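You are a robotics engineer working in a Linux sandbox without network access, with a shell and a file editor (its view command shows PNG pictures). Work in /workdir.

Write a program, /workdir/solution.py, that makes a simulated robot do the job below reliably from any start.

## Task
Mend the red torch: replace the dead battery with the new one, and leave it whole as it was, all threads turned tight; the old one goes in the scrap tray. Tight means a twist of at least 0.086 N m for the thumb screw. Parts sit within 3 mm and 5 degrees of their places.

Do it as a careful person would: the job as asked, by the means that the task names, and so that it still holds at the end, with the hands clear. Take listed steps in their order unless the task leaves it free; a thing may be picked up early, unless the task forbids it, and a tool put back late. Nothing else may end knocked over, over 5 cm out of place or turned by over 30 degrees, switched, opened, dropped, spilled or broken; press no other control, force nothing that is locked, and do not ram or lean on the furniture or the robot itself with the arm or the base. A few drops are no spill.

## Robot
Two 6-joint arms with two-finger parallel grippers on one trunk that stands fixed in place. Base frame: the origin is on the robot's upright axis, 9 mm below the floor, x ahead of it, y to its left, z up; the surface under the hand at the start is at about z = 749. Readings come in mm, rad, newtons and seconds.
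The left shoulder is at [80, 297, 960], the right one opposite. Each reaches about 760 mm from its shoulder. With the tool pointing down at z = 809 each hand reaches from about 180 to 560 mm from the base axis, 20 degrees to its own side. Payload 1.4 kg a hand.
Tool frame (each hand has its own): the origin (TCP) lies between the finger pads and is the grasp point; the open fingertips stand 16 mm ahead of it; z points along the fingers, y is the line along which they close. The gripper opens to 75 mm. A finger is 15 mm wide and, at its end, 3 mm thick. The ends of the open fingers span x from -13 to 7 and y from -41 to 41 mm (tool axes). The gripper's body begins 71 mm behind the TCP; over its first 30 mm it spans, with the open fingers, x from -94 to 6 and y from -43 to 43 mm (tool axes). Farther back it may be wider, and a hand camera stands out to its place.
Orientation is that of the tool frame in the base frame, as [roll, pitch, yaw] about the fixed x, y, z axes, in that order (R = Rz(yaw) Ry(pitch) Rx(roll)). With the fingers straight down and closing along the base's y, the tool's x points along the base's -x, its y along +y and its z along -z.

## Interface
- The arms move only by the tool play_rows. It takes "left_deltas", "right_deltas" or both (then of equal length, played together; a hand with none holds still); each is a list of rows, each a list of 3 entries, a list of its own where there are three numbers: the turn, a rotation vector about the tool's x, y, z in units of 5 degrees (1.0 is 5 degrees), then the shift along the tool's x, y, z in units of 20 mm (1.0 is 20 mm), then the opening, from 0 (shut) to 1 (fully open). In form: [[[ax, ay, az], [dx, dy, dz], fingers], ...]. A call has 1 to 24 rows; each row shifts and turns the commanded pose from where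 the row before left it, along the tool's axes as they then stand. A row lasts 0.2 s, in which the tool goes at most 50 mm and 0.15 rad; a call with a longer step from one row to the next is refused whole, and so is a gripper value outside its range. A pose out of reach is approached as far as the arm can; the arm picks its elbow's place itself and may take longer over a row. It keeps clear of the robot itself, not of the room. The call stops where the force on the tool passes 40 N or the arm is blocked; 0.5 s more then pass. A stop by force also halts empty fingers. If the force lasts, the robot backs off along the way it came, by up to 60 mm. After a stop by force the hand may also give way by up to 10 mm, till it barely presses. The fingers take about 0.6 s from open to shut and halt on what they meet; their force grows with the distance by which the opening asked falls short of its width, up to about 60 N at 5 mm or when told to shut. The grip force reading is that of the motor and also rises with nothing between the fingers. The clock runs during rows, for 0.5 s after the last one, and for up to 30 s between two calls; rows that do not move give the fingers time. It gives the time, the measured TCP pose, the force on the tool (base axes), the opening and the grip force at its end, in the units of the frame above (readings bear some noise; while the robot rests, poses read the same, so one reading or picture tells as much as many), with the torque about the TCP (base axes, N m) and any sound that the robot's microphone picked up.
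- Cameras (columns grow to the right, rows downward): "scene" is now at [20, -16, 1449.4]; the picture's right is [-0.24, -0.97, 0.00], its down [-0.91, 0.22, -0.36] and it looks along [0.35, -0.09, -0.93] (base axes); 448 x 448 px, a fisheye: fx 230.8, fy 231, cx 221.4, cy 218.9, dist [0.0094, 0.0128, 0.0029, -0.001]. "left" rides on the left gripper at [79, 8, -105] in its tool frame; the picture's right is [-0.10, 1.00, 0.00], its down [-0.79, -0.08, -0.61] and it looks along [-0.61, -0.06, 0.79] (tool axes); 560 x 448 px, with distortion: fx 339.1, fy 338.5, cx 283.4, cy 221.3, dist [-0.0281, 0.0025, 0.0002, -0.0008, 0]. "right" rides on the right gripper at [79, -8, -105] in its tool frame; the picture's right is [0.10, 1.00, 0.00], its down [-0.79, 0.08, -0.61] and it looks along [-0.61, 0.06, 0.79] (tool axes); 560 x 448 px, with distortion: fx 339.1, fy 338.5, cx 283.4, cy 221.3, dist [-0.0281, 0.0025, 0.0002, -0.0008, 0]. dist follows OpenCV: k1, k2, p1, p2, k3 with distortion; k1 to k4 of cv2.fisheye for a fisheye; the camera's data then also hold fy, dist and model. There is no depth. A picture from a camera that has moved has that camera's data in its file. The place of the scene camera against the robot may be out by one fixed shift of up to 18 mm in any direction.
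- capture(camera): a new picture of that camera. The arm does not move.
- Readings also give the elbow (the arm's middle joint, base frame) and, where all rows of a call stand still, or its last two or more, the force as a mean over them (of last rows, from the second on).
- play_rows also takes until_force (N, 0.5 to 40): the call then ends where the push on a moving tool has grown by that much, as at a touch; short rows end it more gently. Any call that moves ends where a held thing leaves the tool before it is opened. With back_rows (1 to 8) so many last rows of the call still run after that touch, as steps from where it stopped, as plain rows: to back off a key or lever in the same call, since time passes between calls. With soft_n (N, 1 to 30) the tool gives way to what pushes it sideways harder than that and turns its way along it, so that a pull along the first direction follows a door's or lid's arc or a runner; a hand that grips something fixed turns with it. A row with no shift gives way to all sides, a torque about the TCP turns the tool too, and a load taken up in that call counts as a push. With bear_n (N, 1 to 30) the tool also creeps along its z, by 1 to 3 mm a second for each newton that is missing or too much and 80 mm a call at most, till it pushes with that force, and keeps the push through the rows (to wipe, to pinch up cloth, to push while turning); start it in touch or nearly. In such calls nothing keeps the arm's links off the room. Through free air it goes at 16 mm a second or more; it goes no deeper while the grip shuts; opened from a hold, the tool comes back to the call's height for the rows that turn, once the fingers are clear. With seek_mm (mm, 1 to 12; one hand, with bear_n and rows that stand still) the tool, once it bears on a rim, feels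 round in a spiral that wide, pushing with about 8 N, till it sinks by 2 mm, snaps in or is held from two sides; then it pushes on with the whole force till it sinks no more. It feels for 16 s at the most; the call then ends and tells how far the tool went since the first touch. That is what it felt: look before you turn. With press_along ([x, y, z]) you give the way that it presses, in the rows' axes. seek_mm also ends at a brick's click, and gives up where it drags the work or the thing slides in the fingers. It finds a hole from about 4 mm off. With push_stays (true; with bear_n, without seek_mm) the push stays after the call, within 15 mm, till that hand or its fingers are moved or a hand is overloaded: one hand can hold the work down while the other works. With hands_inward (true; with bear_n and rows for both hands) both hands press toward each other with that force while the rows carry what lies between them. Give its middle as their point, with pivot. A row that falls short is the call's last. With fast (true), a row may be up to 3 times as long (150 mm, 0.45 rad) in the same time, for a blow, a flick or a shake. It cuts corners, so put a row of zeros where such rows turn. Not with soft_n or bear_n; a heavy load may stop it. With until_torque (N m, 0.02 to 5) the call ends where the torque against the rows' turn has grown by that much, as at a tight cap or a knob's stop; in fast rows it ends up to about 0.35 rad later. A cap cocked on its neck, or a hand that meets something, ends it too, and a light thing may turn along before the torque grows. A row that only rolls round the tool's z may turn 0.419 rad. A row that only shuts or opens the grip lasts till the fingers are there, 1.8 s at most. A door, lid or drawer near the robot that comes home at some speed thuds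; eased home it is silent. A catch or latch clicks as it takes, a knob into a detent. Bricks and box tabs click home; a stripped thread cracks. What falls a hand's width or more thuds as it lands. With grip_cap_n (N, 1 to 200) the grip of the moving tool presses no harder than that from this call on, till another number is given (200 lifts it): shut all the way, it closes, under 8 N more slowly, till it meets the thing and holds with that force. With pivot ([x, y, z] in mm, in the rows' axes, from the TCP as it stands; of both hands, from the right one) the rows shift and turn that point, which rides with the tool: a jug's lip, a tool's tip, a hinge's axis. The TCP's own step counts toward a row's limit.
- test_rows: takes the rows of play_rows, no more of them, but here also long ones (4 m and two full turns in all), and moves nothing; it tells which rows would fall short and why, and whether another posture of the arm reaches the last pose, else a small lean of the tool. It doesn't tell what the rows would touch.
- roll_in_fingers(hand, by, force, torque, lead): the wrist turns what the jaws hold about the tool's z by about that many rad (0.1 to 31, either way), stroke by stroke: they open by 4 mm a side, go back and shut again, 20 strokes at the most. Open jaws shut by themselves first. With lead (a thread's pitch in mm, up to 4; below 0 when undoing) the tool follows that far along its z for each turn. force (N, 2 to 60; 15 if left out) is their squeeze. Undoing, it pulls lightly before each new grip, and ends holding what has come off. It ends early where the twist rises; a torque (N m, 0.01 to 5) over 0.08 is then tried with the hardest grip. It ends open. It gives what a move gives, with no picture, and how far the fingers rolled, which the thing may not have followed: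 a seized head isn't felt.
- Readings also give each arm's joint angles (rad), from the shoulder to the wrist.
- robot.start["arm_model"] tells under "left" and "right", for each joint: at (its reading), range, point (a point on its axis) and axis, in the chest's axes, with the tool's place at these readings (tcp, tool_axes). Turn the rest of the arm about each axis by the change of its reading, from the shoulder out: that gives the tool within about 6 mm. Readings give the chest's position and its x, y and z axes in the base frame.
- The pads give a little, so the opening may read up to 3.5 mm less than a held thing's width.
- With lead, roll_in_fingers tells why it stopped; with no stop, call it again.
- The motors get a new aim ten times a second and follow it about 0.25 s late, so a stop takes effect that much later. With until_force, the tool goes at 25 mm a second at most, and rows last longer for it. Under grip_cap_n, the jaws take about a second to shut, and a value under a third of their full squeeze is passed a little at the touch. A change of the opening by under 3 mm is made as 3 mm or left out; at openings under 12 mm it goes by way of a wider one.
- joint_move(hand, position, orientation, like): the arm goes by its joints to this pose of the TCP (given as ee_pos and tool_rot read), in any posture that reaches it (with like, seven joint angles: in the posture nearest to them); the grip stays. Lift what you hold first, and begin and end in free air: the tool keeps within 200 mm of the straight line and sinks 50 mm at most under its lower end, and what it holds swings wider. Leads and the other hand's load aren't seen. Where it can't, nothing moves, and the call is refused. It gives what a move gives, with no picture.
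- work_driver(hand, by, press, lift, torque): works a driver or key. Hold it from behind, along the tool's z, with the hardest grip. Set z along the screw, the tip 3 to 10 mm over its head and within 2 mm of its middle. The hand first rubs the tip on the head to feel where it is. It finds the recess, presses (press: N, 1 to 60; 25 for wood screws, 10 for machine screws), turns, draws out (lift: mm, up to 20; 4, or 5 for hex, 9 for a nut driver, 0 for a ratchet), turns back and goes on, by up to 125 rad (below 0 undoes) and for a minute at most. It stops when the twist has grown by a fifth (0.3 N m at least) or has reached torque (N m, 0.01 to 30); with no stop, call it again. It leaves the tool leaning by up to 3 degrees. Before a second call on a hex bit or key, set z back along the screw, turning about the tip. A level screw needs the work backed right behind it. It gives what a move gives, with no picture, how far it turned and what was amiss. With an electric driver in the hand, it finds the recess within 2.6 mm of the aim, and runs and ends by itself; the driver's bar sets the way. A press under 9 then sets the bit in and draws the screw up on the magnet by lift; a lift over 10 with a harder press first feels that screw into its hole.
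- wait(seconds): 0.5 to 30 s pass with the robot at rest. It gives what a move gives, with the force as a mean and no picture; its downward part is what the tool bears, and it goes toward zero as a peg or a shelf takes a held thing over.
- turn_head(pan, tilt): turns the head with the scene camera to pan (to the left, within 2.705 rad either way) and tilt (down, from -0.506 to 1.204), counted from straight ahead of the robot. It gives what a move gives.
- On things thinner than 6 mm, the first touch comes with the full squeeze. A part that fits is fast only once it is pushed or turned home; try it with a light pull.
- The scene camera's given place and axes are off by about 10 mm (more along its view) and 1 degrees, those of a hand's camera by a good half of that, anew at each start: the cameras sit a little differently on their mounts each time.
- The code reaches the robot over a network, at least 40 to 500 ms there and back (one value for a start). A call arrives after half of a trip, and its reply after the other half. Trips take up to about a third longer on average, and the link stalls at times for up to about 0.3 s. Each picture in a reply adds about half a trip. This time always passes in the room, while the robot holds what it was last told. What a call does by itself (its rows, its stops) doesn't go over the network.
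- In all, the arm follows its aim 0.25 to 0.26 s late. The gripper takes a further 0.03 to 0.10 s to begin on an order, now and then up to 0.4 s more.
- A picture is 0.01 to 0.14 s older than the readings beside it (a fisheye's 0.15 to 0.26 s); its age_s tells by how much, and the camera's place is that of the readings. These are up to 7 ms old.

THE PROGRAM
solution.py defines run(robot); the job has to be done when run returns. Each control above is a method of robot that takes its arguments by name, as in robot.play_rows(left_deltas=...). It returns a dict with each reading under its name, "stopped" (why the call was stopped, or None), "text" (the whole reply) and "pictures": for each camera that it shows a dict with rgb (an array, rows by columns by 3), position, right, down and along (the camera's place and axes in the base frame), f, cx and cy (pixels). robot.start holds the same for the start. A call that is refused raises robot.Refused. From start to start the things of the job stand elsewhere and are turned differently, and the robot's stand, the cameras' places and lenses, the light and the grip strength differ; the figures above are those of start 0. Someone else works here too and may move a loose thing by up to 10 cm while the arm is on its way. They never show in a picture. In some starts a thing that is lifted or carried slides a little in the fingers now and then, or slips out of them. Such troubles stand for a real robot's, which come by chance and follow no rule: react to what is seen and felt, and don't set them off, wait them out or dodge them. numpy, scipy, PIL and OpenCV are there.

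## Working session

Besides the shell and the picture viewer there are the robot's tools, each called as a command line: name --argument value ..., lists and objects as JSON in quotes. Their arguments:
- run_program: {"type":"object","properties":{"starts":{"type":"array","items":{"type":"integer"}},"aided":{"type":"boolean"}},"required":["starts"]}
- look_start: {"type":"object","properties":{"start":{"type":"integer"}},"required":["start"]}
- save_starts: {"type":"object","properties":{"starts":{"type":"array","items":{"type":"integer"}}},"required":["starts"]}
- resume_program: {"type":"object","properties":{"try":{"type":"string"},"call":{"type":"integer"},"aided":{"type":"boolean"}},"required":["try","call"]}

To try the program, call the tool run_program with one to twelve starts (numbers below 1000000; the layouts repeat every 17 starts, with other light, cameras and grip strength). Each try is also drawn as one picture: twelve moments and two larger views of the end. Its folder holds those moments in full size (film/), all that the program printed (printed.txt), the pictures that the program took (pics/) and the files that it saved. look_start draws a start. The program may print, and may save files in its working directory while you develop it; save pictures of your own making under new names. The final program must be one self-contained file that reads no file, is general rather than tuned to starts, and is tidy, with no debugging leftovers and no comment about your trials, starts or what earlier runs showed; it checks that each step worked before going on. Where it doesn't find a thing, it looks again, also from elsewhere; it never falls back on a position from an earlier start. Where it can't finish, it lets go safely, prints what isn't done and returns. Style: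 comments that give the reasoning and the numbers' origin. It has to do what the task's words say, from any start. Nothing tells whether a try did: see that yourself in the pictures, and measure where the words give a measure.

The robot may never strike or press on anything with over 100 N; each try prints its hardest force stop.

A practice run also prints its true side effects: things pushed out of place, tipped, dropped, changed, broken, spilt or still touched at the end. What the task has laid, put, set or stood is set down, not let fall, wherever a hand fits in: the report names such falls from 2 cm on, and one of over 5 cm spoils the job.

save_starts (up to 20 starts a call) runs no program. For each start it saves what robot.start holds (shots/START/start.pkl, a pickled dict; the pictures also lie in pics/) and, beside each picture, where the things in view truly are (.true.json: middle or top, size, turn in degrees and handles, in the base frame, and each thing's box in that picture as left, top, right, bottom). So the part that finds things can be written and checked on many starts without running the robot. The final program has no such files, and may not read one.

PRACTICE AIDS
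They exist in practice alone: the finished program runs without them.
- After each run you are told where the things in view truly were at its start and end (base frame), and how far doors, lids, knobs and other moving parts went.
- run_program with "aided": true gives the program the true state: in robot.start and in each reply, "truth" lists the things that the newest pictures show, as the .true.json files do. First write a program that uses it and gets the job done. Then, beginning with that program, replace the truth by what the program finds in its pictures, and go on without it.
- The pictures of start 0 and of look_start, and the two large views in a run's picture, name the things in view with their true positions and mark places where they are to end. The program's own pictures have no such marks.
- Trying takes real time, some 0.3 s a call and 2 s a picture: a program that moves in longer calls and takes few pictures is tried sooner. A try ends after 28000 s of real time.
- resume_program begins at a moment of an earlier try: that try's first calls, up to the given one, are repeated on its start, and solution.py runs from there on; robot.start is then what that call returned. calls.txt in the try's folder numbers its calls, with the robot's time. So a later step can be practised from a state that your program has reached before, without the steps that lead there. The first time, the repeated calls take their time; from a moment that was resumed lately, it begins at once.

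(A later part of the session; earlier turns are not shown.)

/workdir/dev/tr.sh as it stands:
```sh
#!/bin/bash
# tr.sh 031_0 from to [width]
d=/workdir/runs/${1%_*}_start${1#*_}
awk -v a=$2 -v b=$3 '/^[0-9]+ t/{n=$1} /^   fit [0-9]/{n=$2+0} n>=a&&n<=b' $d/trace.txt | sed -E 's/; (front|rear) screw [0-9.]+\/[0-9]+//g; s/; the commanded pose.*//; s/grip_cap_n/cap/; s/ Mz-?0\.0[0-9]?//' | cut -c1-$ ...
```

```bash
cd /workdir && grep "> plan" runs/063_start3/trace.txt | sed -n '3,5p;8,10p' | cut -c1-150; dev/tr.sh 063_3 287 293 170; echo; grep "> plan" runs/063_start0/trace.txt | sed -n '3,4p' | cut -c1-150; dev/tr.sh 063_0 179 190 170 | grep -v "^   fit.*cradle"; echo; dev/tr.sh 063_14 312 321 170 | grep -v "^   fit.*cradle"
```

```text
   > plan cover ('left', (0, 0, 0), (0, 0), 29, '-40 -150 0')
   > plan lamp ('left', (0, 0, 0), (0, 0), 26, '-200 10 0')
   > plan keeper ('left', (0, 0, 0), (0, 0), 38, '-200 -70 0')
   > plan keeper ('left', (0, 0, 0), (0, 0), 13, '-76 -0 -0')
   > plan keeper ('left', (0, 0, 0), (0, -10), -3, '-76 -0 -0')
   > plan keeper ('left', (0, 0, 0), (0, -10), -3, '-76 -1 0')
   fit 287l 0.95 z1.9 cradle 0.96/135 [0.1 -1.3 0.1 -0.2 -0.0 -0.1]; block 0.00/0; body 0.95/301
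   fit 287l 0.98 z0.8 new battery 0.98/229 [0.2 -0.0 1.0 -0.0 -0.1 -0.0]
   > off seat new battery True 0.2 -0.0 0.9 0.0 -0.1 -0.0
== SNAP 287 8 new battery (433 s)
   > plan keeper ('left', (0, 0, 0), (0, 0), 13, '-76 -0 -0')
288 t411 L7  tip[-198.6 -72.2 44.4] r[-0.7 -2.4 -0.3] push[0.3 -0.2 1.6] o45.6 g0 
   fit 289l 0.78 z1.7 cradle 0.69/148 [0.4 -0.4 -0.7 -0.1 0.0 0.1]; block 0.00/0; body 0.93/72
   fit 289l 0.02 NO z3.2 keeper 0.02/111 [-0.2 -3.7 0.5 0.0 0.0 0.3]
   spot keeper 0.60 [-260 -37 -1 -85 l0]
   fit 289l 0.62 z0.0 keeper 0.62/76 [0.2 -0.2 0.0 0.0 0.0 0.1]
   > plan keeper ('left', (0, 0, 0), (0, -10), -3, '-76 -0 -0')
290 t417 L14  tip[-259.0 -42.3 42.4] r[-82.1 -0.5 -9.9] push[0.2 -0.2 0.7] o45.6 g0 
Trying to snap the keeper on: the left arm is out of reach.
   > at play < drive < follow < travel < go < reach_for < fetch < bring_in < lay_in < fit_keeper
== SNAP 290 trouble (438 s)
291 t418 L2  tip[-259.1 -42.2 42.4] r[-82.0 -0.5 -9.9] push[0.2 -0.0 -0.8] o53.6 g0 
292 t419 L3  tip[-261.7 -41.3 94.6] r[-82.0 -0.9 -10.4] push[0.2 0.3 -2.1] o53.6 g0 
   > slid 1.95
   > plan keeper ('left', (0, 0, 0), (0, -10), -3, '-76 -1 0')
293 t420 L4  tip[-260.7 -43.0 46.1] r[-85.0 0.0 -10.2] push[-0.3 1.3 -4.4] o45.6 g0 
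Trying to snap the keeper on: the left arm is out of reach.
   > at play < drive < follow < travel < go < reach_for < fetch < bring_in < lay_in < fit_keeper
== SNAP 293 trouble (440 s)

   > plan cover ('left', (0, 0, 0), (0, 0), 35, '-220 -70 -30')
   > plan lamp ('left', (0, 0, 0), (0, 0), 31, '-200 10 0')
   > out 46.94 -0.2 0.0 41.0 -0.9 0.4 0.2
   fit 180l 0.85 z0.8 cover 0.85/240 [-0.7 -0.0 0.3 0.1 0.1 -0.1]
181 t309 L24  tip[-112.2 -2.2 129.4] r[-35.6 17.4 34.6] push[-0.8 -0.0 0.1] o55.6 g27 
182 t310 L2  tip[-85.1 11.5 170.4] r[-39.4 21.2 45.5] push[0.3 0.6 -0.8] o55.6 g28 
   fit 183l 0.79 z1.1 cover 0.79/251 [-0.2 0.0 0.3 0.0 0.5 -0.0]
184 t315 L16  tip[-11.0 62.0 297.3] r[-57.1 27.7 86.4] push[6.7 6.4 -1.9] Mz-0.1 o55.6 g28 
185 t317 L10  tip[-232.0 -78.9 188.7] r[-37.8 19.7 40.8] push[-55.7 -41.3 -3.1] o55.6 g28 
Trying to lift the cover off: the left arm is out of reach.
   > at play < drive < press < lower < set_down < put_aside
== SNAP 185 trouble (334 s)
186 t319 L5  tip[-232.9 -75.6 209.1] r[-37.6 19.8 42.2] push[1.0 1.4 -2.3] o55.6 g28 
   fit 187l 0.87 z0.5 cover 0.87/255 [-0.1 0.0 0.0 0.0 -0.3 -0.0]
188 t322 L24  tip[-222.2 -103.8 186.9] r[14.7 26.1 5.4] push[23.3 -18.6 -39.8] o55.6 g28 
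Trying to lift the cover off: the left arm is out of reach.
   > at play < drive < follow < travel < go < lower < set_down < empty_hand < free_hands < recover
== SNAP 188 trouble (340 s)
189 t324 L3  tip[-220.8 -101.6 203.2] r[15.2 26.6 5.6] push[-0.2 -0.2 -0.3] o55.6 g28 
   fit 190l 0.86 z0.5 cover 0.86/256 [0.1 -0.0 -0.1 -0.0 0.1 -0.0]

312 t572 L2  tip[-293.1 61.6 63.3] r[120.3 55.7 -2.1] push[0.1 -0.2 0.3] o57.6 g0 
   fit 313l 0.73 z0.7 new battery 0.73/196 [-1.3 -0.7 -0.3 -0.3 -0.1 0.3]
   > plan new battery ('left', (0, 0, 0), (0, 0), 1, '-34 -0 -0')
314 t575 L24  tip[-314.4 41.8 67.4] r[79.7 38.0 28.6] push[8.2 -45.8 30.2] o74.7 g0 
Trying to fit the new battery: the left arm is out of reach.
   > at play < drive < follow < travel < go < reach_for < fetch < bring_in < fit_battery
== SNAP 314 trouble (548 s)
315 t576 L2  tip[-314.4 41.8 67.5] r[79.7 38.0 28.6] push[-1.1 1.9 -3.0] o74.7 g0 
316 t578 L2  tip[-312.4 41.8 119.2] r[79.7 38.0 28.7] push[-0.7 1.5 -2.4] o74.7 g0 
   > slid -0.79
   > plan new battery ('left', (0, 0, 0), (0, 0), 1, '-34 -0 -0')
317 t580 L24  tip[-335.0 27.2 108.3] r[46.0 6.2 32.8] push[-7.4 3.6 -21.6] o74.7 g0 
Trying to fit the new battery: the left arm is out of reach.
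   > at play < drive < follow < travel < go < reach_for < fetch < bring_in < fit_battery
== SNAP 317 trouble (551 s)
318 t581 L2  tip[-335.0 27.4 108.3] r[46.2 6.2 32.8] push[0.2 -0.1 0.7] o74.7 g0 
319 t582 L2  tip[-334.9 27.7 157.2] r[46.0 6.1 32.8] push[0.3 -0.5 1.1] o74.7 g0 
   > slid -0.79
   > plan new battery ('left', (0, 0, 0), (0, 0), 1, '-34 -0 -0')
320 t587 L19  tip[-294.5 54.8 62.5] r[-61.2 0.2 -0.2] push[-0.1 0.2 0.2] o74.7 g0 
   fit 321l 1.00 z1.5 new battery 1.00/175 [0.3 -0.4 0.9 -0.2 0.0 -0.1]
```

```bash
cd /workdir && wc -l src/*.py && cat src/15_kinematics.py src/50_arms.py
```

```text
    99 src/10_geometry.py
    67 src/15_kinematics.py
   107 src/20_shapes.py
   149 src/25_models.py
   297 src/30_pictures.py
   193 src/40_belief.py
   256 src/50_arms.py
   218 src/55_seeing.py
   138 src/60_planning.py
   184 src/70_handling.py
   164 src/80_screws.py
   117 src/85_opening.py
   103 src/87_closing.py
    93 src/88_recovery.py
    71 src/90_job.py
  2256 total
# ---------------------------------------------------------------------------------------------
# Arm kinematics. Link lengths and joint ranges are those of robot.start["arm_model"].
# ---------------------------------------------------------------------------------------------

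SIDE = {"left": 1, "right": -1}
WRIST = np.array([-44.0, 0.0, -166.33])  # where the last two axes meet, in the tool frame
UPPER_ARM, FOREARM, FOREARM_BEND = 264.0, np.hypot(245, 60), np.arctan2(60, 245) / DEG
JOINT_LOW = np.array([-148, -88, FOREARM_BEND + 3, -88, 2, -118])
JOINT_HIGH = np.array([173, 118, 150, 88, 178, 118])  # the elbow stops before the hand meets the shoulder
STIFFNESS = np.array([80, 80, 80, 10, 10, 10]) * DEG  # N m per degree, measured under known loads
FRICTION = np.array([0.1, 0.27, 0.15, 0.12, 0.16, 0.17])  # degrees by which a joint stops short
LEAST_BEND = 17  # a straighter elbow gains only 5 mm of reach and is read up to 12 degrees wrong
FULL_OPENING = 75.0
TIP = 16.0  # the fingertips stand this far ahead of the TCP


def shoulder(hand):
    return np.array([60.0, 300.0 * SIDE[hand], 960.0])


def pointing(yaw, pitch=0.0, roll=0.0):
    """The tool pointing down, its camera looking toward 'yaw', the fingers swung that way by 'pitch'."""
    return turn("z", yaw) @ turn("y", -pitch) @ turn("x", roll) @ turn("y", 180)


def forward(hand, q):
    """The tool pose at joint angles q, and a point on each joint's axis and its direction."""
    s = SIDE[hand]
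    chain = ((shoulder(hand), "z", -s, 0), ((20, 0, 0), "y", 1, 0), ((0, 0, UPPER_ARM), "y", 1, 90),
             ((245, 0, 60), "y", 1, 90), ((0, 0, -74), "x", s, 90), ((0, 0, 0), "z", s, 0))
    T, points, axes = np.eye(4), [], []
    for (link, axis, sign, zero), angle in zip(chain, q):
        T = T @ shift(*link) @ turn(axis, sign * (angle - zero))
        points.append(T[:3, 3])
        axes.append(sign * T[:3, "xyz".index(axis)])
    return T @ shift(*WRIST) @ turn("y", 180), np.array(points), np.array(axes)


def inverse(hand, T, least_bend=0.0):
    """Joint angles for one tool pose or many, and the mm by which the arm could stretch further.
    Where that is below 0, the angles bring the wrist as near as it gets."""
    s, R = SIDE[hand], T[..., :3, :3]
    x, y, z = np.moveaxis(R @ WRIST + T[..., :3, 3] - shoulder(hand), -1, 0)
    azimuth = np.arctan2(y, x)
    cos, sin = np.cos(azimuth)[..., None], np.sin(azimuth)[..., None]
    ahead, aside = cos * R[..., 0, :] + sin * R[..., 1, :], cos * R[..., 1, :] - sin * R[..., 0, :]
    pitch = np.arctan2(-ahead[..., 2], -R[..., 2, 2])
    swing, roll = np.arcsin(np.clip(aside[..., 2], -1, 1)), np.arctan2(-aside[..., 0], aside[..., 1])
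    out, up = np.hypot(x, y) - 20 + 74 * np.sin(pitch), z + 74 * np.cos(pitch)
    c = (out ** 2 + up ** 2 - UPPER_ARM ** 2 - FOREARM ** 2) / (2 * UPPER_ARM * FOREARM)
    bend = np.arccos(np.clip(c, -1, np.cos(least_bend * DEG)))
    q1 = (np.arctan2(out, up) - np.arctan2(FOREARM * np.sin(bend), UPPER_ARM + FOREARM * np.cos(bend))) / DEG
    q2 = bend / DEG + FOREARM_BEND
    q = [-s * azimuth / DEG, q1, q2, pitch / DEG + 180 - q1 - q2, 90 + s * swing / DEG, s * roll / DEG]
    return np.stack(q, -1), (UPPER_ARM + FOREARM) * np.cos(least_bend * DEG / 2) - np.hypot(out, up)


def jacobian(hand, q):
    """The TCP's shift and turn for one degree of each joint."""
    T, points, axes = forward(hand, q)
    return np.c_[np.cross(axes, T[:3, 3] - points) * DEG, axes].T


def torques(hand, q, point):
    """The joints' torques in N m for each newton that acts on a point of the tool."""
    T, points, axes = forward(hand, q)
    return np.cross(axes, apply(T, point) - points) / 1000
# ---------------------------------------------------------------------------------------------
# Moving the arms
# ---------------------------------------------------------------------------------------------

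class Trouble(Exception):
    """A step did not work out."""


class Space:
    """The things that a hand has to keep clear of: all but those named and what rides on them."""

    def __init__(self, belief, without):
        self.things = [(shape, inv(belief.pose(name)))
                       for name, shape in belief.shape.items() if not belief.rides_on(name, without)]

    def gap(self, points):
        return min((shape.gap(apply(T, points)) for shape, T in self.things), default=40)


class Arm:
    """One arm. It is told true poses in the cradle's frame and commands what leads there. Its
    joints are springs, so a push is set by how far the command lies beyond the tool."""

    def __init__(self, rig, hand):
        self.rig, self.hand, self.belief = rig, hand, rig.belief
        self.command = self.read  # rows count from the last commanded pose
        self.jaws = FULL_OPENING
        self.lag = np.zeros(6)  # degrees by which the joints lately came to rest off their command
        self.lead = np.zeros(6)  # degrees by which they were last sent further against friction
        self.intent = self.pose, 0 * UP  # the pose and the push last asked for
        self.held, self.held_width = None, 0.0

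    @property
    def read(self):
        return self.belief.read[self.hand]

    @property
    def pose(self):
        return self.belief.pose(self.hand)

    @property
    def base(self):
        return inv(self.belief.value["cradle"])

    @property
    def shoulder(self):
        return apply(self.base, shoulder(self.hand))

    @property
    def opening(self):
        return self.belief.opening[self.hand]

    @property
    def point(self):
        """What has to be in the right place, in the tool frame: the held part's foot or the fingertips."""
        return self.belief.value[self.held][:3, 3] if self.held else TIP * UP

    def joints(self, T):
        return inverse(self.hand, inv(self.base) @ T @ inv(self.belief.value[self.hand]), LEAST_BEND)

    def room(self, T):
        """Degrees or mm left to the nearest limit, for one pose or many."""
        q, stretch = self.joints(T)
        q = np.stack([q, q - self.belief.value[self.hand + " offsets"]])  # true and as read
        balls = HAND_BALLS[:, :3] @ np.swapaxes(T[..., :3, :3], -1, -2) + T[..., None, :3, 3]
        gaps = np.minimum(apply(inv(self.base), balls)[..., 0] - CHEST_X, WALL_X - balls[..., 0]) - HAND_BALLS[:, 3]
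        return np.min([np.minimum(q - JOINT_LOW, JOINT_HIGH - q).min((0, -1)), stretch, gaps.min(-1)], axis=0)

    def balls(self, T):
        """Middles and radii of balls that cover the arm, its hand and its load."""
        joints = apply(self.base, forward(self.hand, self.joints(T)[0])[1])
        links = np.linspace(joints[1:4], joints[2:5], 6).reshape(-1, 3)
        load = apply(T, self.belief.skin(self.held, self.hand)) if self.held else links[:0]
        return (np.vstack([apply(T, HAND_BALLS[:, :3]), links, load]),
                np.r_[HAND_BALLS[:, 3], np.full(len(links), 50), np.full(len(load), 30)])

    def apart(self, T, other_pose):
        """The gap to the other arm."""
        (A, a), (B, b) = self.balls(T), self.rig.other(self).balls(other_pose)
        return (norm(A[:, None] - B) - a[:, None] - b).min()

    def give(self, q):
        """The degrees that each joint gives way for each newton that the fingertips exert."""
        return torques(self.hand, q, TIP * UP) @ self.base[:3, :3].T / STIFFNESS[:, None]

    def aim(self, T, push):
        """The joint angles to command so that the tool exerts the force 'push' at T."""
        # Where the arm is too short the tool leans: each degree brings the wrist about 4 mm nearer.
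        point = apply(T, self.point)
        pivot = shift(*point) @ turn("z", bearing(point - self.shoulder))
        T = pivot @ turn("y", np.clip(self.joints(T)[1] / 4, -8, 0)) @ inv(pivot) @ T
        q = true = self.joints(T)[0]
        for _ in range(5):
            error = self.belief.misreading(self.hand, q)[0]
            q = np.clip(true - error, JOINT_LOW, JOINT_HIGH)
            if norm(q + error - true) > 0.01:
                # A joint at its limit may cost the tool's direction, but not its place.
                reached = self.base @ forward(self.hand, q + error)[0] @ self.belief.value[self.hand]
                true = self.joints(shift(*apply(T, self.point) - apply(reached, self.point)) @ reached)[0]
        return q - self.lag + self.give(q) @ (push + self.belief.load[self.hand] * UP)

    def strain(self):
        """How far the joints lie behind their command beyond lag, friction and load, and their give."""
        q = inverse(self.hand, self.read)[0]
        give = self.give(q)
        behind = inverse(self.hand, self.command)[0] - q + self.lag - self.lead - give[:, 2] * self.belief.load[self.hand]
        # A nearly straight elbow can bend by degrees without moving the tool, which is no strain.
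        idle = unit(np.array([0, 1, -2, 1, 0, 0]))
        return behind - ramp(q[2] - FOREARM_BEND, 35, 20) * (behind @ idle) * idle, give

    @property
    def push(self):
        """The force that the tool exerts. The springs tell it far better than the motors do."""
        strain, give = self.strain()
        return np.linalg.lstsq(give, strain, rcond=None)[0]

    @property
    def twist(self):
        """The torque in N m that the tool exerts about the upright, clockwise from above. It winds
        up the springs of shoulder and wrist in series."""
        wound = jacobian(self.hand, inverse(self.hand, self.read)[0]) @ self.strain()[0]
        return -wound[5] / (1 / STIFFNESS[0] + 1 / STIFFNESS[-1])

    def play(self, steps, **options):
        """Plays rows through a list of (command, opening)."""
        limits = (140, 25) if options.get("fast") else (48, 8.5)  # just under a row's
        starts = [self.command] + [T for T, _ in steps]
        steps = [(P, jaws) for start, (T, jaws) in zip(starts, steps) for P in line(start, T, *limits)]
        for first in range(0, len(steps), 24):
            rows, last = [], self.command
            for T, jaws in steps[first:first + 24]:
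                v = to_vector(inv(last) @ T).round(5)
                rows.append([(v[3:] / 5).tolist(), (v[:3] / 20).tolist(), float(jaws) / FULL_OPENING])
                last = T
            self.command = last  #DEV
            reply = self.rig.call("play_rows", **{self.hand + "_deltas": rows}, **options)
            self.command, self.jaws = last, jaws
            if reply["stopped"] or "out of reach" in reply["text"]:
                # The robot then counts from where the tool has got to.
                self.command, self.intent = self.read, (self.pose, 0 * UP)
                raise Trouble(f"the {self.hand} arm {reply['stopped'] or 'is out of reach'}")

    def drive(self, points, **options):
        """Goes through a list of (pose, push, opening). Each joint is sent further by what
        friction holds it back."""
        steps, last, self.lead = [], inverse(self.hand, self.read)[0], np.zeros(6)
        for T, push, jaws in points:
            q = self.aim(T, push)
            self.lead, last = np.clip(self.lead + 2 * (q - last), -FRICTION, FRICTION), q
            steps.append((forward(self.hand, np.clip(q + self.lead, JOINT_LOW, JOINT_HIGH))[0],
                          self.jaws if jaws is None else jaws))
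        self.intent = points[-1][:2]
        self.play(steps, **options)

    def follow(self, poses, jaws=None):
        """Moves through free air, and learns the joints' lag from where they come to rest."""
        self.drive([(T, 0 * UP, jaws) for T in poses])
        self.lag = np.clip(self.lag - 0.35 * self.strain()[0], -1, 1)

    def move(self, T, mm=25.0, jaws=None):
        self.follow(line(self.pose, T, mm, 7), jaws)

    def settle(self, T, within=0.8, tries=4):
        for _ in range(tries):
            miss = apply(self.pose - T, self.point)
            if norm(miss * [1, 1, 0.5]) < within:
                break
            self.move(T, 12)

    def press(self, T, push, mm=6.0, jaws=None, **options):
        """Moves in touch with something, to T or as far toward it as the force 'push' gets."""
        start, before = self.intent
        n = len(line(start, T, mm, 3)) + int(3 * norm(push - before) / mm)  # the arm gives about 3 mm a newton
        self.drive([(between(start, T, k / n), before + (push - before) * k / n, jaws) for k in range(1, n + 1)], **options)

    def grip(self, jaws, force=None):
        self.play([(self.command, jaws)] * 2, **({} if force is None else {"grip_cap_n": force}))

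    def travel(self, goal, jaws=None):
        """To 'goal' with all joints turning evenly, which keeps them in range, and lifted just
        enough to clear the things: what slips out on the way has little height to fall."""
        jaws = self.jaws if jaws is None else jaws
        space, base, other_pose = Space(self.belief, [self.hand]), self.base, self.rig.other(self).pose
        points = [hand_points(self.hand, round(max(width, self.opening * bool(self.held)))) for width in (self.jaws, jaws)]
        points = np.vstack(points + ([self.belief.skin(self.held, self.hand)] if self.held else []))

        def lift(T):
            X = apply(T, points)
            lowest = max(0, (self.rig.bench.headroom(X) - X[:, 2]).max())
            return next((h for h in lowest + np.arange(0, 150, 5) if space.gap(X + h * UP) > 15), 150)

        a, b = (inverse(self.hand, inv(base) @ T, LEAST_BEND)[0] for T in (self.pose, goal))
        n = int(max(np.abs(b - a).max() / 7, np.abs(b - a)[:3].max() / 4)) + 2
        way = [base @ forward(self.hand, q)[0] for q in np.linspace(a, b, n)]

        def drawn_in(by):
            return [shift(*by * share * unit((self.shoulder - T[:3, 3])[:2])) @ T
                    for share, T in zip(np.sin(np.linspace(0, np.pi, n)), way)]

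        # Where the other arm is near, the way bends toward the hand's own shoulder.
        way = drawn_in(min((0, 40, 80, 120), key=lambda by: by / 400 + sum(
            ramp(self.apart(T, other_pose), 25, -50) + ramp(self.room(T), 0, -30) for T in drawn_in(by))))
        # Each lift begins a step early, lasts a step longer and then slopes off.
        steps = np.abs(np.arange(n)[:, None] - np.arange(n))
        lifts = (np.array([lift(T) for T in way]) - 20 * np.maximum(steps - 1, 0)).max(1)
        if lifts[0] > 12:
            self.move(raised(way[0], lifts[0]))
        self.follow([raised(T, h) for T, h in zip(way[1:-1], lifts[1:])] + [raised(goal, lifts[-1])]
                    + line(raised(goal, lifts[-1]), goal, 25, 7), jaws)

    def view(self, point, distance, pitch=0.0, swing=0.0):
        """A pose from which the camera sees a point just short of the fingertips."""
        yaw = bearing(point - self.shoulder) + swing
        poses = []
        for lean in np.arange(pitch, 56, 5):
            T = turn("z", -swing) @ pointing(yaw, lean) @ turn("z", -swing)
            T = shift(*(point - apply(T @ camera_mount(self.hand), distance * unit(np.array([0, -0.25, 1]))))) @ T
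            poses.append(raised(T, max(0, 130 - T[2, 3])))
        return poses[np.minimum(self.room(np.array(poses)), 8).argmax()]

    def look(self):
        return Picture(self.rig.call("capture", camera=self.hand)["pictures"][self.hand], self.hand)


class Rig:
    """The robot with its belief and with all that it has heard."""

    def __init__(self, robot):
        self.robot, self.readings, self.belief, self.sounds = robot, {}, Belief(), []
        self.note(robot.start)
        self.arms = self.left, self.right = Arm(self, "left"), Arm(self, "right")
        self.bench, self.lost = Bench(), set()

    def note(self, reply):
        self.readings.update(reply)
        if reply.get("heard"):
            self.sounds.append(str(reply["heard"]))
        for hand in SIDE:
            T = shift(*self.readings[hand + "_ee_pos"])
            T[:3, :3] = Rotation.from_euler("xyz", self.readings[hand + "_tool_rot"]).as_matrix()
            self.belief.take_reading(hand, T, self.readings[hand + "_opening"])

    def call(self, control, **arguments):
        try:
            reply = getattr(self.robot, control)(**arguments)
        except self.robot.Refused as refusal:
            raise Trouble(f"{control} was refused: {refusal}") from refusal
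        self.note(reply)
        dev_call(self, control, arguments, reply)  #DEV
        return reply

    def heard(self, sound):
        return any(sound in sounds for sounds in self.sounds)

    def other(self, arm):
        return self.right if arm is self.left else self.left
```

```bash
cd /workdir && cat src/10_geometry.py src/25_models.py src/60_planning.py
```

```text
import contextlib
import functools
import itertools
from typing import NamedTuple

import cv2
import numpy as np
from scipy.spatial import ConvexHull
from scipy.spatial.transform import Rotation

# ---------------------------------------------------------------------------------------------
# Poses are 4 x 4 matrices, lengths are mm, angles are degrees unless a name says otherwise.
# ---------------------------------------------------------------------------------------------

DEG = np.pi / 180
UP = np.array([0.0, 0.0, 1.0])


def shift(x=0.0, y=0.0, z=0.0):
    T = np.eye(4)
    T[:3, 3] = x, y, z
    return T


def turn(axis, degrees):
    i, j = {"x": (1, 2), "y": (2, 0), "z": (0, 1)}[axis]
    T = np.eye(4)
    T[i, i] = T[j, j] = np.cos(degrees * DEG)
    T[j, i] = np.sin(degrees * DEG)
    T[i, j] = -T[j, i]
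    return T


def inv(T):
    out = np.eye(4)
    out[:3, :3] = T[:3, :3].T
    out[:3, 3] = -T[:3, :3].T @ T[:3, 3]
    return out


def from_vector(v):
    """The pose of six numbers: a shift in mm and a rotation vector in degrees."""
    T = shift(*v[:3])
    T[:3, :3] = cv2.Rodrigues(np.asarray(v[3:6], float) * DEG)[0]
    return T


def to_vector(T):
    return np.r_[T[:3, 3], Rotation.from_matrix(T[:3, :3]).as_rotvec() / DEG]


def apply(T, points):
    return np.asarray(points, float) @ T[:3, :3].T + T[:3, 3]


def between(A, B, share):
    """A pose on the straight way from A to B."""
    T = A @ from_vector(np.r_[0, 0, 0, to_vector(inv(A) @ B)[3:] * share])
    T[:3, 3] += (B[:3, 3] - A[:3, 3]) * share
    return T


def line(A, B, mm, degrees):
    """The straight way from A to B in steps no longer than given."""
    v = to_vector(inv(A) @ B)
    n = int(max(norm(v[:3]) / mm, norm(v[3:]) / degrees)) + 1
    return [between(A, B, (k + 1) / n) for k in range(n)]


def raised(T, height):
    return shift(0, 0, height) @ T


def bearing(v):
    return np.arctan2(v[1], v[0]) / DEG


def yaw_of(T):
    return bearing(T[:, 0])


def lean_of(T):
    return np.arccos(np.clip(T[2, 2], -1, 1)) / DEG


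def wrap(degrees):
    return (degrees + 180) % 360 - 180


def norm(v):
    return np.linalg.norm(v, axis=-1)


def unit(v):
    return v / (norm(v)[..., None] + 1e-12)


def ramp(v, zero, one):
    return np.clip((v - zero) / (one - zero), 0, 1)
# ---------------------------------------------------------------------------------------------
# The gripper and the things of the job. Dimensions were measured from many-view pictures.
# ---------------------------------------------------------------------------------------------

BOTH = np.array([-1.0, 1.0])


def camera_mount(hand):
    """The stated place of a hand camera in its tool frame."""
    s = SIDE[hand]
    right, along = unit(np.array([-0.0978 * s, 0.9952, 0])), unit(np.array([-0.6091, -0.0598 * s, 0.7908]))
    T = shift(79.26, 7.03, -103.7) if hand == "left" else shift(79.62, -7.62, -104.95)
    T[:3, :3] = Rotation.from_matrix(np.c_[right, np.cross(along, right), along]).as_matrix()
    return T


def finger(with_rack):
    """One finger, its pad at y = 0 and its back toward +y. One of the two carries a rack on
    the camera's side."""
    kink = [(5.8, 0.33, -9.4), (-33.2, 0.9, -16.1), (-33.2, 5.9, -16.1), (6.87, 7.03, -12.4)]
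    tip = [(x, y + t, z) for x, y, z in ((5.8, 0, 16), (-4.95, 0, 16), (-15.3, -0.2, 4)) for t in (0, 2.78)]
    back = [(6.7, 22.73, -50.1), (4.7, 24.43, -60.7)] if with_rack else [(6.8, 24.62, -54.3), (6.9, 24.54, -62.4)]
    out = [Solid(tip + kink, DARK), Solid(kink + back + [(5.8, 1, -61), (-75, 3.5, -63), (-75, 23.5, -63)], DARK)]
    if with_rack:
        out += [box((1.57, 7.95), (-33, 22), (-64.82, -72), DARK), box((-20, 9), (-36.5, 26), (-66, -80), UNSURE, 0)]
    return out


@functools.lru_cache(maxsize=None)
def gripper(hand, opening, with_edges):
    solids = [box((-94, 0.18), 42.6 * BOTH, (-71.03, -110), DARK)]
    for s in (1, -1):
        solids += [Solid((f.points + [0, opening / 2 + 0.41, 0]) * [1, s, 1], f.colour, f.outline)
                   for f in finger(s == SIDE[hand])]
    if not with_edges:
        solids = [Solid(f.points + 0.5 * np.sign(f.points - f.points.mean(0)), UNSURE, 0) for f in solids]
    return Shape(solids)


@functools.lru_cache(maxsize=None)
def hand_points(hand, opening):
    """Points on the whole hand, from the fingertips to the wrist, for keeping it clear of things."""
    points = []
    for z in (16, 10, 4, -4, -12, -22, -34, -44, -52, -65):
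        back, thickness = np.interp(z, (-52, -35, -16, 16), (-94, -55, -33, -5)), np.interp(z, (-50, -12, 4), (24, 7, 3))
        points += [(x, s * (opening / 2 + y), z) for x in np.linspace(back, 6, int(2 - back / 25))
                   for y in (0, thickness) for s in BOTH]
    points += itertools.product(np.linspace(-94, 6, 5), np.linspace(-43, 43, 4), (-71, -95))
    points += [(u - 44, v, z) for u, v in ring(30, 8) for z in (-130, -165, -200)]
    points += [(x, 0, -120) for x in (5, 30, 55)]  # the camera's rod, then its housing
    return np.vstack([points, apply(camera_mount(hand), box(11 * BOTH, 11 * BOTH, (-30, -4), DARK).points)])


# Middle and radius of balls round wrist, camera, gripper and fingers. They keep ahead of the
# robot's chest (base frame) and short of the wall at the bench's end (cradle's frame).
HAND_BALLS = np.array([(*WRIST, 62), (85, 0, -125, 36), (-50, 0, -80, 58), (0, 0, -10, 50)])
CHEST_X, WALL_X = 148, 352

# The torch's frame lies in the plane where its two halves meet, on its axis and half way along
# it: x toward the lens, y toward the handle, z up.
SPLIT = 39.9  # the height of that plane over the table


def arch(x, half_width, height, corner):
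    a = np.linspace(0, np.pi / 2, 7)
    return [(x, s * (half_width - corner + corner * np.cos(t)), height - corner + corner * np.sin(t))
            for s in BOTH for t in a] + [(x, s * half_width, 0) for s in BOTH]


def half_case():
    arches = [arch(-114, 27.9, 27.7, 11.7), arch(49.6, 27.9, 27.7, 11.7), arch(66.4, 31.1, 31.1, 31.1),
              arch(98.5, 38.6, 38.6, 38.6), arch(113.5, 38.8, 38.8, 38.8)]
    handle = ([(-100.5, 24), (-88.2, 24), (-86.1, 56), (-88.1, 67.6), (-98.5, 62.5)],
              [(-88.1, 56), (18.2, 56), (18.2, 67.6), (-88.1, 67.6)],
              [(33.3, 24), (48.7, 24), (24.3, 64.5), (18.2, 67.6), (13.8, 56)])
    return ([Solid(a + b, RED) for a, b in zip(arches, arches[1:])]
            + [prism(outline, (1.5, 9.2), RED) for outline in handle])


def battery_shape(colour, *extra):
    return Shape([box((-45.6, 33), 21.8 * BOTH, (0, 28.5), colour, 1, 1), box((33, 45.6), 21.8 * BOTH, (0, 28.5), DARK),
                  *extra])


COVER_TOP, BLOCK_TOP, PEG = 27.7, 29.5, 8.5
SCREWS = {"front screw": shift(40, 0, -4.7), "rear screw": shift(-102, 0, -4.7)}  # their tips when tight
SOCKETS = {"front screw": shift(25, 0, 3), "rear screw": shift(-25, 0, 3)}  # and when they stand in the block
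COVER = Shape(half_case() + [box((-32.3, 24.3), 15.2 * BOTH, (26.7, 27.8), PALE)]  # the window
              + [hole(*T[:2, 3], 2.5, COVER_TOP) for T in SCREWS.values()]
              + [box(-36 + s * np.array([26.5, 29]), (56, 68), (0, 13), RED, 0) for s in BOTH])
BODY = Shape([Solid(s.points * [1, 1, -1], RED) for s in half_case()] + [
    box((16, 36), (-30, -20), (-12, -3), UNSURE, 0),  # the switch
    Solid([(x, u, v) for x, r in ((60, 17), (80, 29), (100, 36), (114, 37)) for u, v in ring(r, 12)],
          UNSURE, 0),  # the reflector mirrors whatever is near
    box((-95.3, -81), 14 * BOTH, (-1, 12.5), RED, 0),  # the keeper's pillar and its two cheeks
    box((-95.3, -81), (11.5, 14), (12, 16.5), UNSURE, 0), box((-95.3, -81), (-11.5, -14), (12, 16.5), UNSURE, 0),
    box((14.3, 26.9), 21.2 * BOTH, (-1, 12.4), RED, 1, 1),  # the bulkhead with its white + and -
    box((17.1, 24.3), (16.3, 18.4), (12, 12.6), PALE), box((19.6, 21.7), (13.8, 21), (12, 12.6), PALE),
    box((17.3, 23.9), (-16.3, -13), (12, 12.6), PALE)])
CRADLE = Shape([box((-125.9, 44), 40.7 * BOTH, (0, 15.9), WOOD, 1, 1),
                box((-125.9, -114.4), 29.5 * BOTH, (15.9, 28.9), WOOD, 1, 1)]
               + [box(xs, (29.5 * s, 40.7 * s), (15.9, 28.9), WOOD, 1, 1)
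                  for s in BOTH for xs in ((-125.9, -83.8), (5.9, 44))])
BLOCK = Shape([box(40 * BOTH, 15 * BOTH, (0, BLOCK_TOP), WOOD, 1, 1)]
              + [hole(*T[:2, 3], 2.8, BLOCK_TOP) for T in SOCKETS.values()])
SCREW = Shape([post(0, 0, 8.85, (44.9, 45), METAL), post(0, 0, 8.85, (36, 44.9), MIRROR, 0.7),
               post(0, 0, 2, (0, 36), MIRROR, 0.7, corners=12)])
CLIP = Shape([box(25.85 * BOTH, 8.85 * BOTH, (0, 21), DARK, 1, 0.5)])
LAMP = Shape([box(26.5 * BOTH, 17 * BOTH, (0, 8.2), PALE, 1, 1)] + [hole(20.5, 10 * s, 2.13, 8.2) for s in BOTH])
KEEPER = Shape([box(18.1 * BOTH, 11 * BOTH, (0, 9.2), DARK, 1, 0.5), post(-11.3, 0, 2.8, (8, 9.3), UNSURE, 0, corners=12)])
BATTERY = battery_shape(YELLOW)
TERMINAL = np.array([40, 12, 28.5])  # the red dot on its top
DEAD_BATTERY = battery_shape(DARK, box((26, 47), (0, 23), (24, 31), UNSURE, 0))  # a crust on one terminal
TRAY = Shape([prism([(u + 59 * np.sign(u), v + 36.5 * np.sign(v)) for u, v in ring(7, 16)], (0, 24.6), METAL, 1, 1)])


def placed(shape, T):
    return [Solid(apply(T, s.points), s.colour, s.outline, s.creases) for s in shape.solids]


CLIP_SEAT = shift(-36, 62, -8)
WHOLE_TORCH = Shape(CRADLE.solids + [solid for shape, T in ((BODY, shift()), (COVER, shift()), (CLIP, CLIP_SEAT),
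                                                           *((SCREW, T) for T in SCREWS.values()))
                                     for solid in placed(shape, shift(0, 0, SPLIT) @ T)])


class Part(NamedTuple):
    """A part's frame lies in the middle of its foot. The jaws close along its y."""
    shape: Shape
    seat: np.ndarray  # its place in the torch's frame
    width: float
    weight: float  # N
    squeeze: float  # N
    grip: tuple  # x and z of the fingertips, chosen so that they clear the torch at the seat
    parking: tuple  # about where it waits on the bench
    offsets: tuple = (0,)  # how far short of 'grip' a stretched arm may take it


BATTERY_SEAT = shift(-34.2, 0, -17.1)
PARTS = {
    "body": Part(BODY, shift(), 55.8, 3.0, 55, (-15, -9), (0, 0)),
    "cover": Part(COVER, shift(), 55.8, 1.5, 30, (0, 5), (-180, -150)),
    "clip": Part(CLIP, CLIP_SEAT, 17.7, 0.1, 30, (0, 10), (-195, -70)),
    "lamp": Part(LAMP, shift(-0.2, 0, 12.7), 33.8, 0.2, 30, (8, 2.5), (-195, 30)),
    "keeper": Part(KEEPER, shift(-77.6, 0, 13.2), 21.6, 0.1, 40, (5, 2.5), (-195, -30)),
    "dead battery": Part(DEAD_BATTERY, BATTERY_SEAT, 43.6, 2.8, 50, (0, 19), (30, -140), (0, 12, 24, 33)),
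    "new battery": Part(BATTERY, BATTERY_SEAT, 43.6, 2.8, 50, (0, 19), (30, -140), (0, 12, 24, 33)),
    **{name: Part(SCREW, T, 17, 0.1, 25, (0, 37), (-195, 0)) for name, T in SCREWS.items()},
}
# ---------------------------------------------------------------------------------------------
# Planning which hand takes a part how, and where it puts it
# ---------------------------------------------------------------------------------------------

class Move(NamedTuple):
    arm: Arm
    reach: np.ndarray  # the tool in the part's frame before the jaws shut
    grasp: np.ndarray  # and once they have turned the part square to them
    goal: np.ndarray
    part: Part  # as it lies
    jaws: float  # their opening while they reach for it


# The ways to hold a battery, as turns that bring the jaws' line to y: across its width, across a
# diagonal (33 degrees from that), across its thickness, and that also when it stands on end.
# With each goes the roll that takes it past its next tipping point on the way to lying flat.
HOLDS = ([(np.eye(4), 0), (turn("x", 180), -66)]
         + [(turn("x", s * roll), -s * tip) for roll, tip in ((33, 10), (90, 48), (147, 34)) for s in BOTH]
         + [(turn("y", s * 90) @ turn("x", 90), -60) for s in BOTH])


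def as_it_lies(name, T):
    """A part the way it offers itself to the jaws at the pose T, its own frame in that one's, and
    the roll with which to set it down."""
    part, (hold, tip) = PARTS[name], max(HOLDS, key=lambda way: way[0][2, :3] @ T[2, :3])
    if not tip:
        return part, hold, tip
    posture = standing(part.shape, hold)
    _, y, z = apply(posture, part.shape.solids[0].points).T
    posture = shift(0, -(y.min() + y.max()) / 2) @ posture
    shape = Shape([solid for solid in placed(part.shape, posture) if solid.outline])
    widest = min(z[y > y.max() - 1].max(), z[y < y.min() + 1].max())
    return part._replace(shape=shape, width=np.ptp(y), grip=(0, widest - 7), offsets=(0,)), posture, tip


def grasp_pose(part, yaw, pitch, offset=0, skew=0, roll=0):
    x, z = part.grip
    z = max(z, 1.5 + 5.8 * np.sin(pitch * DEG))  # a leaning fingertip has one corner lower
    # A leaning pad trails behind its tip, so the tip goes that much further.
    ahead = min(part.shape.points[:, 2].max() - z, 20) / 2 * np.tan(pitch * DEG) - offset
    return (shift(x, 0, z) @ turn("z", yaw) @ shift(ahead) @ turn("x", roll) @ pointing(skew, pitch)
            @ shift(0, 0, -TIP))


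def free_places(rig, name, kept):
    """Poses on the bare bench where a part has room all round, and what each costs."""
    belief = rig.belief
    x, y, yaw = (a.ravel() for a in np.meshgrid(np.arange(-380, 260, 20), np.arange(-270, 80, 20), np.arange(0, 360, 30)))
    poses = np.array([turn("z", a) for a in yaw])
    poses[:, 0, 3], poses[:, 1, 3] = x, y
    skin = belief.skin(name, name)
    skin = skin[np.unique(np.floor(skin[:, :2] / 12), axis=0, return_index=True)[1]]
    outlines = skin @ poses[:, :3, :3].transpose(0, 2, 1) + poses[:, None, :3, 3]
    taken = [apply(inv(T), shape.skin) for shape, T in Space(belief, [name]).things]
    room, spare = (rig.bench.clearance(outlines, np.vstack(taken + more)).min(1) for more in ([], kept))
    cost = norm(np.c_[x, y] - PARTS[name].parking) / 200 + np.abs(wrap(yaw)) / 360 + ramp(room, 40, 18) + 3 * (spare < 25)
    order = np.argsort(cost)
    order = order[room[order] > 18]
    kept = order[np.unique(np.c_[x // 60, y // 60, yaw][order], axis=0, return_index=True)[1]]
    return poses[kept], cost[kept]


def plan(rig, name, goals=None, care=1, without=(), snug=False):
    """The cheapest chain of moves that takes a part to one of the goals, or with none given to a
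    free place. Where one grasp can't serve both ends, the part is set down on the way and taken
    anew. 'care' weighs how much an upright, central grasp matters at the goal. 'without' names
    things that will be out of the way. With 'snug' the fingertips may brush the part's neighbours."""
    belief = rig.belief
    here, seated = belief.pose(name), belief.rides_on(name, ["body"])
    free, free_cost = free_places(rig, name, rig.bench.kept if goals is None else [])
    part, posture, tip = as_it_lies(name, here)
    if tip and goals is not None:
        raise Trouble(f"the {name} has tipped over")
    # Narrow jaws come down on the torch's rim, where wide ones might shut on its walls.
    here, jaws = here @ inv(posture), round(part.width + 10) if snug or seated else wide_open(part)
    places = free @ standing(part.shape, turn("x", tip)) if tip else free
    places = places if goals is None else np.concatenate([places, goals])

    # Columns are grasps. Rows are places, the first of them being the ways to reach for the part.
    styles = list(itertools.product((0, 180), range(0, 57, 4), part.offsets[:1 if seated else None]))
    askew = [(0, 0)] if seated else list(itertools.product(range(-30, 31, 10), (0, -10, 10)))
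    reaches = np.array([[grasp_pose(part, *style, *way) for style in styles] for way in askew])
    grasps = reaches[askew.index((0, 0))]
    tools = np.concatenate([here @ reaches, places[:, None] @ grasps])
    row = np.arange(len(tools))
    at_start, given = row < len(askew), row >= len(askew) + len(free)
    at_goal = ~at_start if goals is None else given
    awkward = np.array([pitch / 50 + offset / 30 for _, pitch, offset in styles])
    extra = np.r_[np.abs(askew) @ [1 / 7, 1 / 4], free_cost, np.zeros(given.sum())]
    cost = 0.5 + extra[:, None] + np.select([given, at_start & seated], [care, 8], 1)[:, None] * awkward
    room = np.hstack([arm.room(tools) for arm in rig.arms])
    cost = np.where(room > -4, np.tile(cost, 2) + 2 * ramp(room, 12, -4), np.inf)
    # At the torch the left hand comes from behind, where neither reflector nor handle hides its work.
    cost[given & (care > 1) | at_start & seated, len(styles):] += 6

    space = Space(belief, [name, *without])

    @functools.lru_cache(maxsize=None)
    def clear(row, column):
        arm = rig.arms[column // len(styles)]
        T, points = tools[row, column % len(styles)], hand_points(arm.hand, jaws if at_start[row] else round(part.width + 14 * (not tip)))
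        X, above_tips = apply(T, points), points[:, 2] < 0
        nested = given[row] or at_start[row] and (seated or snug)
        return (X[above_tips, 2].min() > 6 and arm.apart(T, rest_pose(rig.other(arm))) > norm(part.shape.points).max() - 10
                and space.gap(X[above_tips | (not nested)]) > (-2 if snug and at_start[row] else 4)
                and (not at_start[row] or part.shape.gap(apply(inv(here), X)) > 2))

    while True:
        to_go = np.where(at_goal, 0, np.inf)
        for _ in range(4):
            arriving = cost + np.where(at_start, np.inf, to_go)[:, None]
            leaving = cost + arriving.min(0)
            to_go = np.where(at_goal, 0, leaving.min(1))
        first = to_go[at_start].argmin()
        if np.isinf(to_go[first]):
            if not snug:
                return plan(rig, name, goals, care, without, True)
            raise Trouble(f"no hand can take the {name} from where it is to where it has to go")
        chain = []
        while not at_goal[first]:
            column = leaving[first].argmin()
            chain.append((first, column, arriving[:, column].argmin()))
            first = chain[-1][2]
        blocked = [(row, column) for a, column, b in chain for row in (a, b) if not clear(row, column)]
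        if not blocked:
            break
        cost[tuple(zip(*blocked))] = np.inf
    dev_say("plan", name, *[(rig.arms[c // len(styles)].hand, styles[c % len(styles)], askew[a] if at_start[a] else '', round(room[a, c]), ff(to_vector(places[b - len(askew)])[[0, 1, 5]], 0)) for a, c, b in chain])  #DEV
    moves = []
    for a, column, b in chain:
        hand, style = divmod(column, len(styles))
        reach, grasp = inv(posture) @ [reaches[a, style] if at_start[a] else grasps[style], grasps[style]]
        moves.append(Move(rig.arms[hand], reach, grasp, places[b - len(askew)] @ posture, part, jaws))
    return moves


def wide_open(part):
    return min(round(1.4 * part.width + 16), FULL_OPENING)
```

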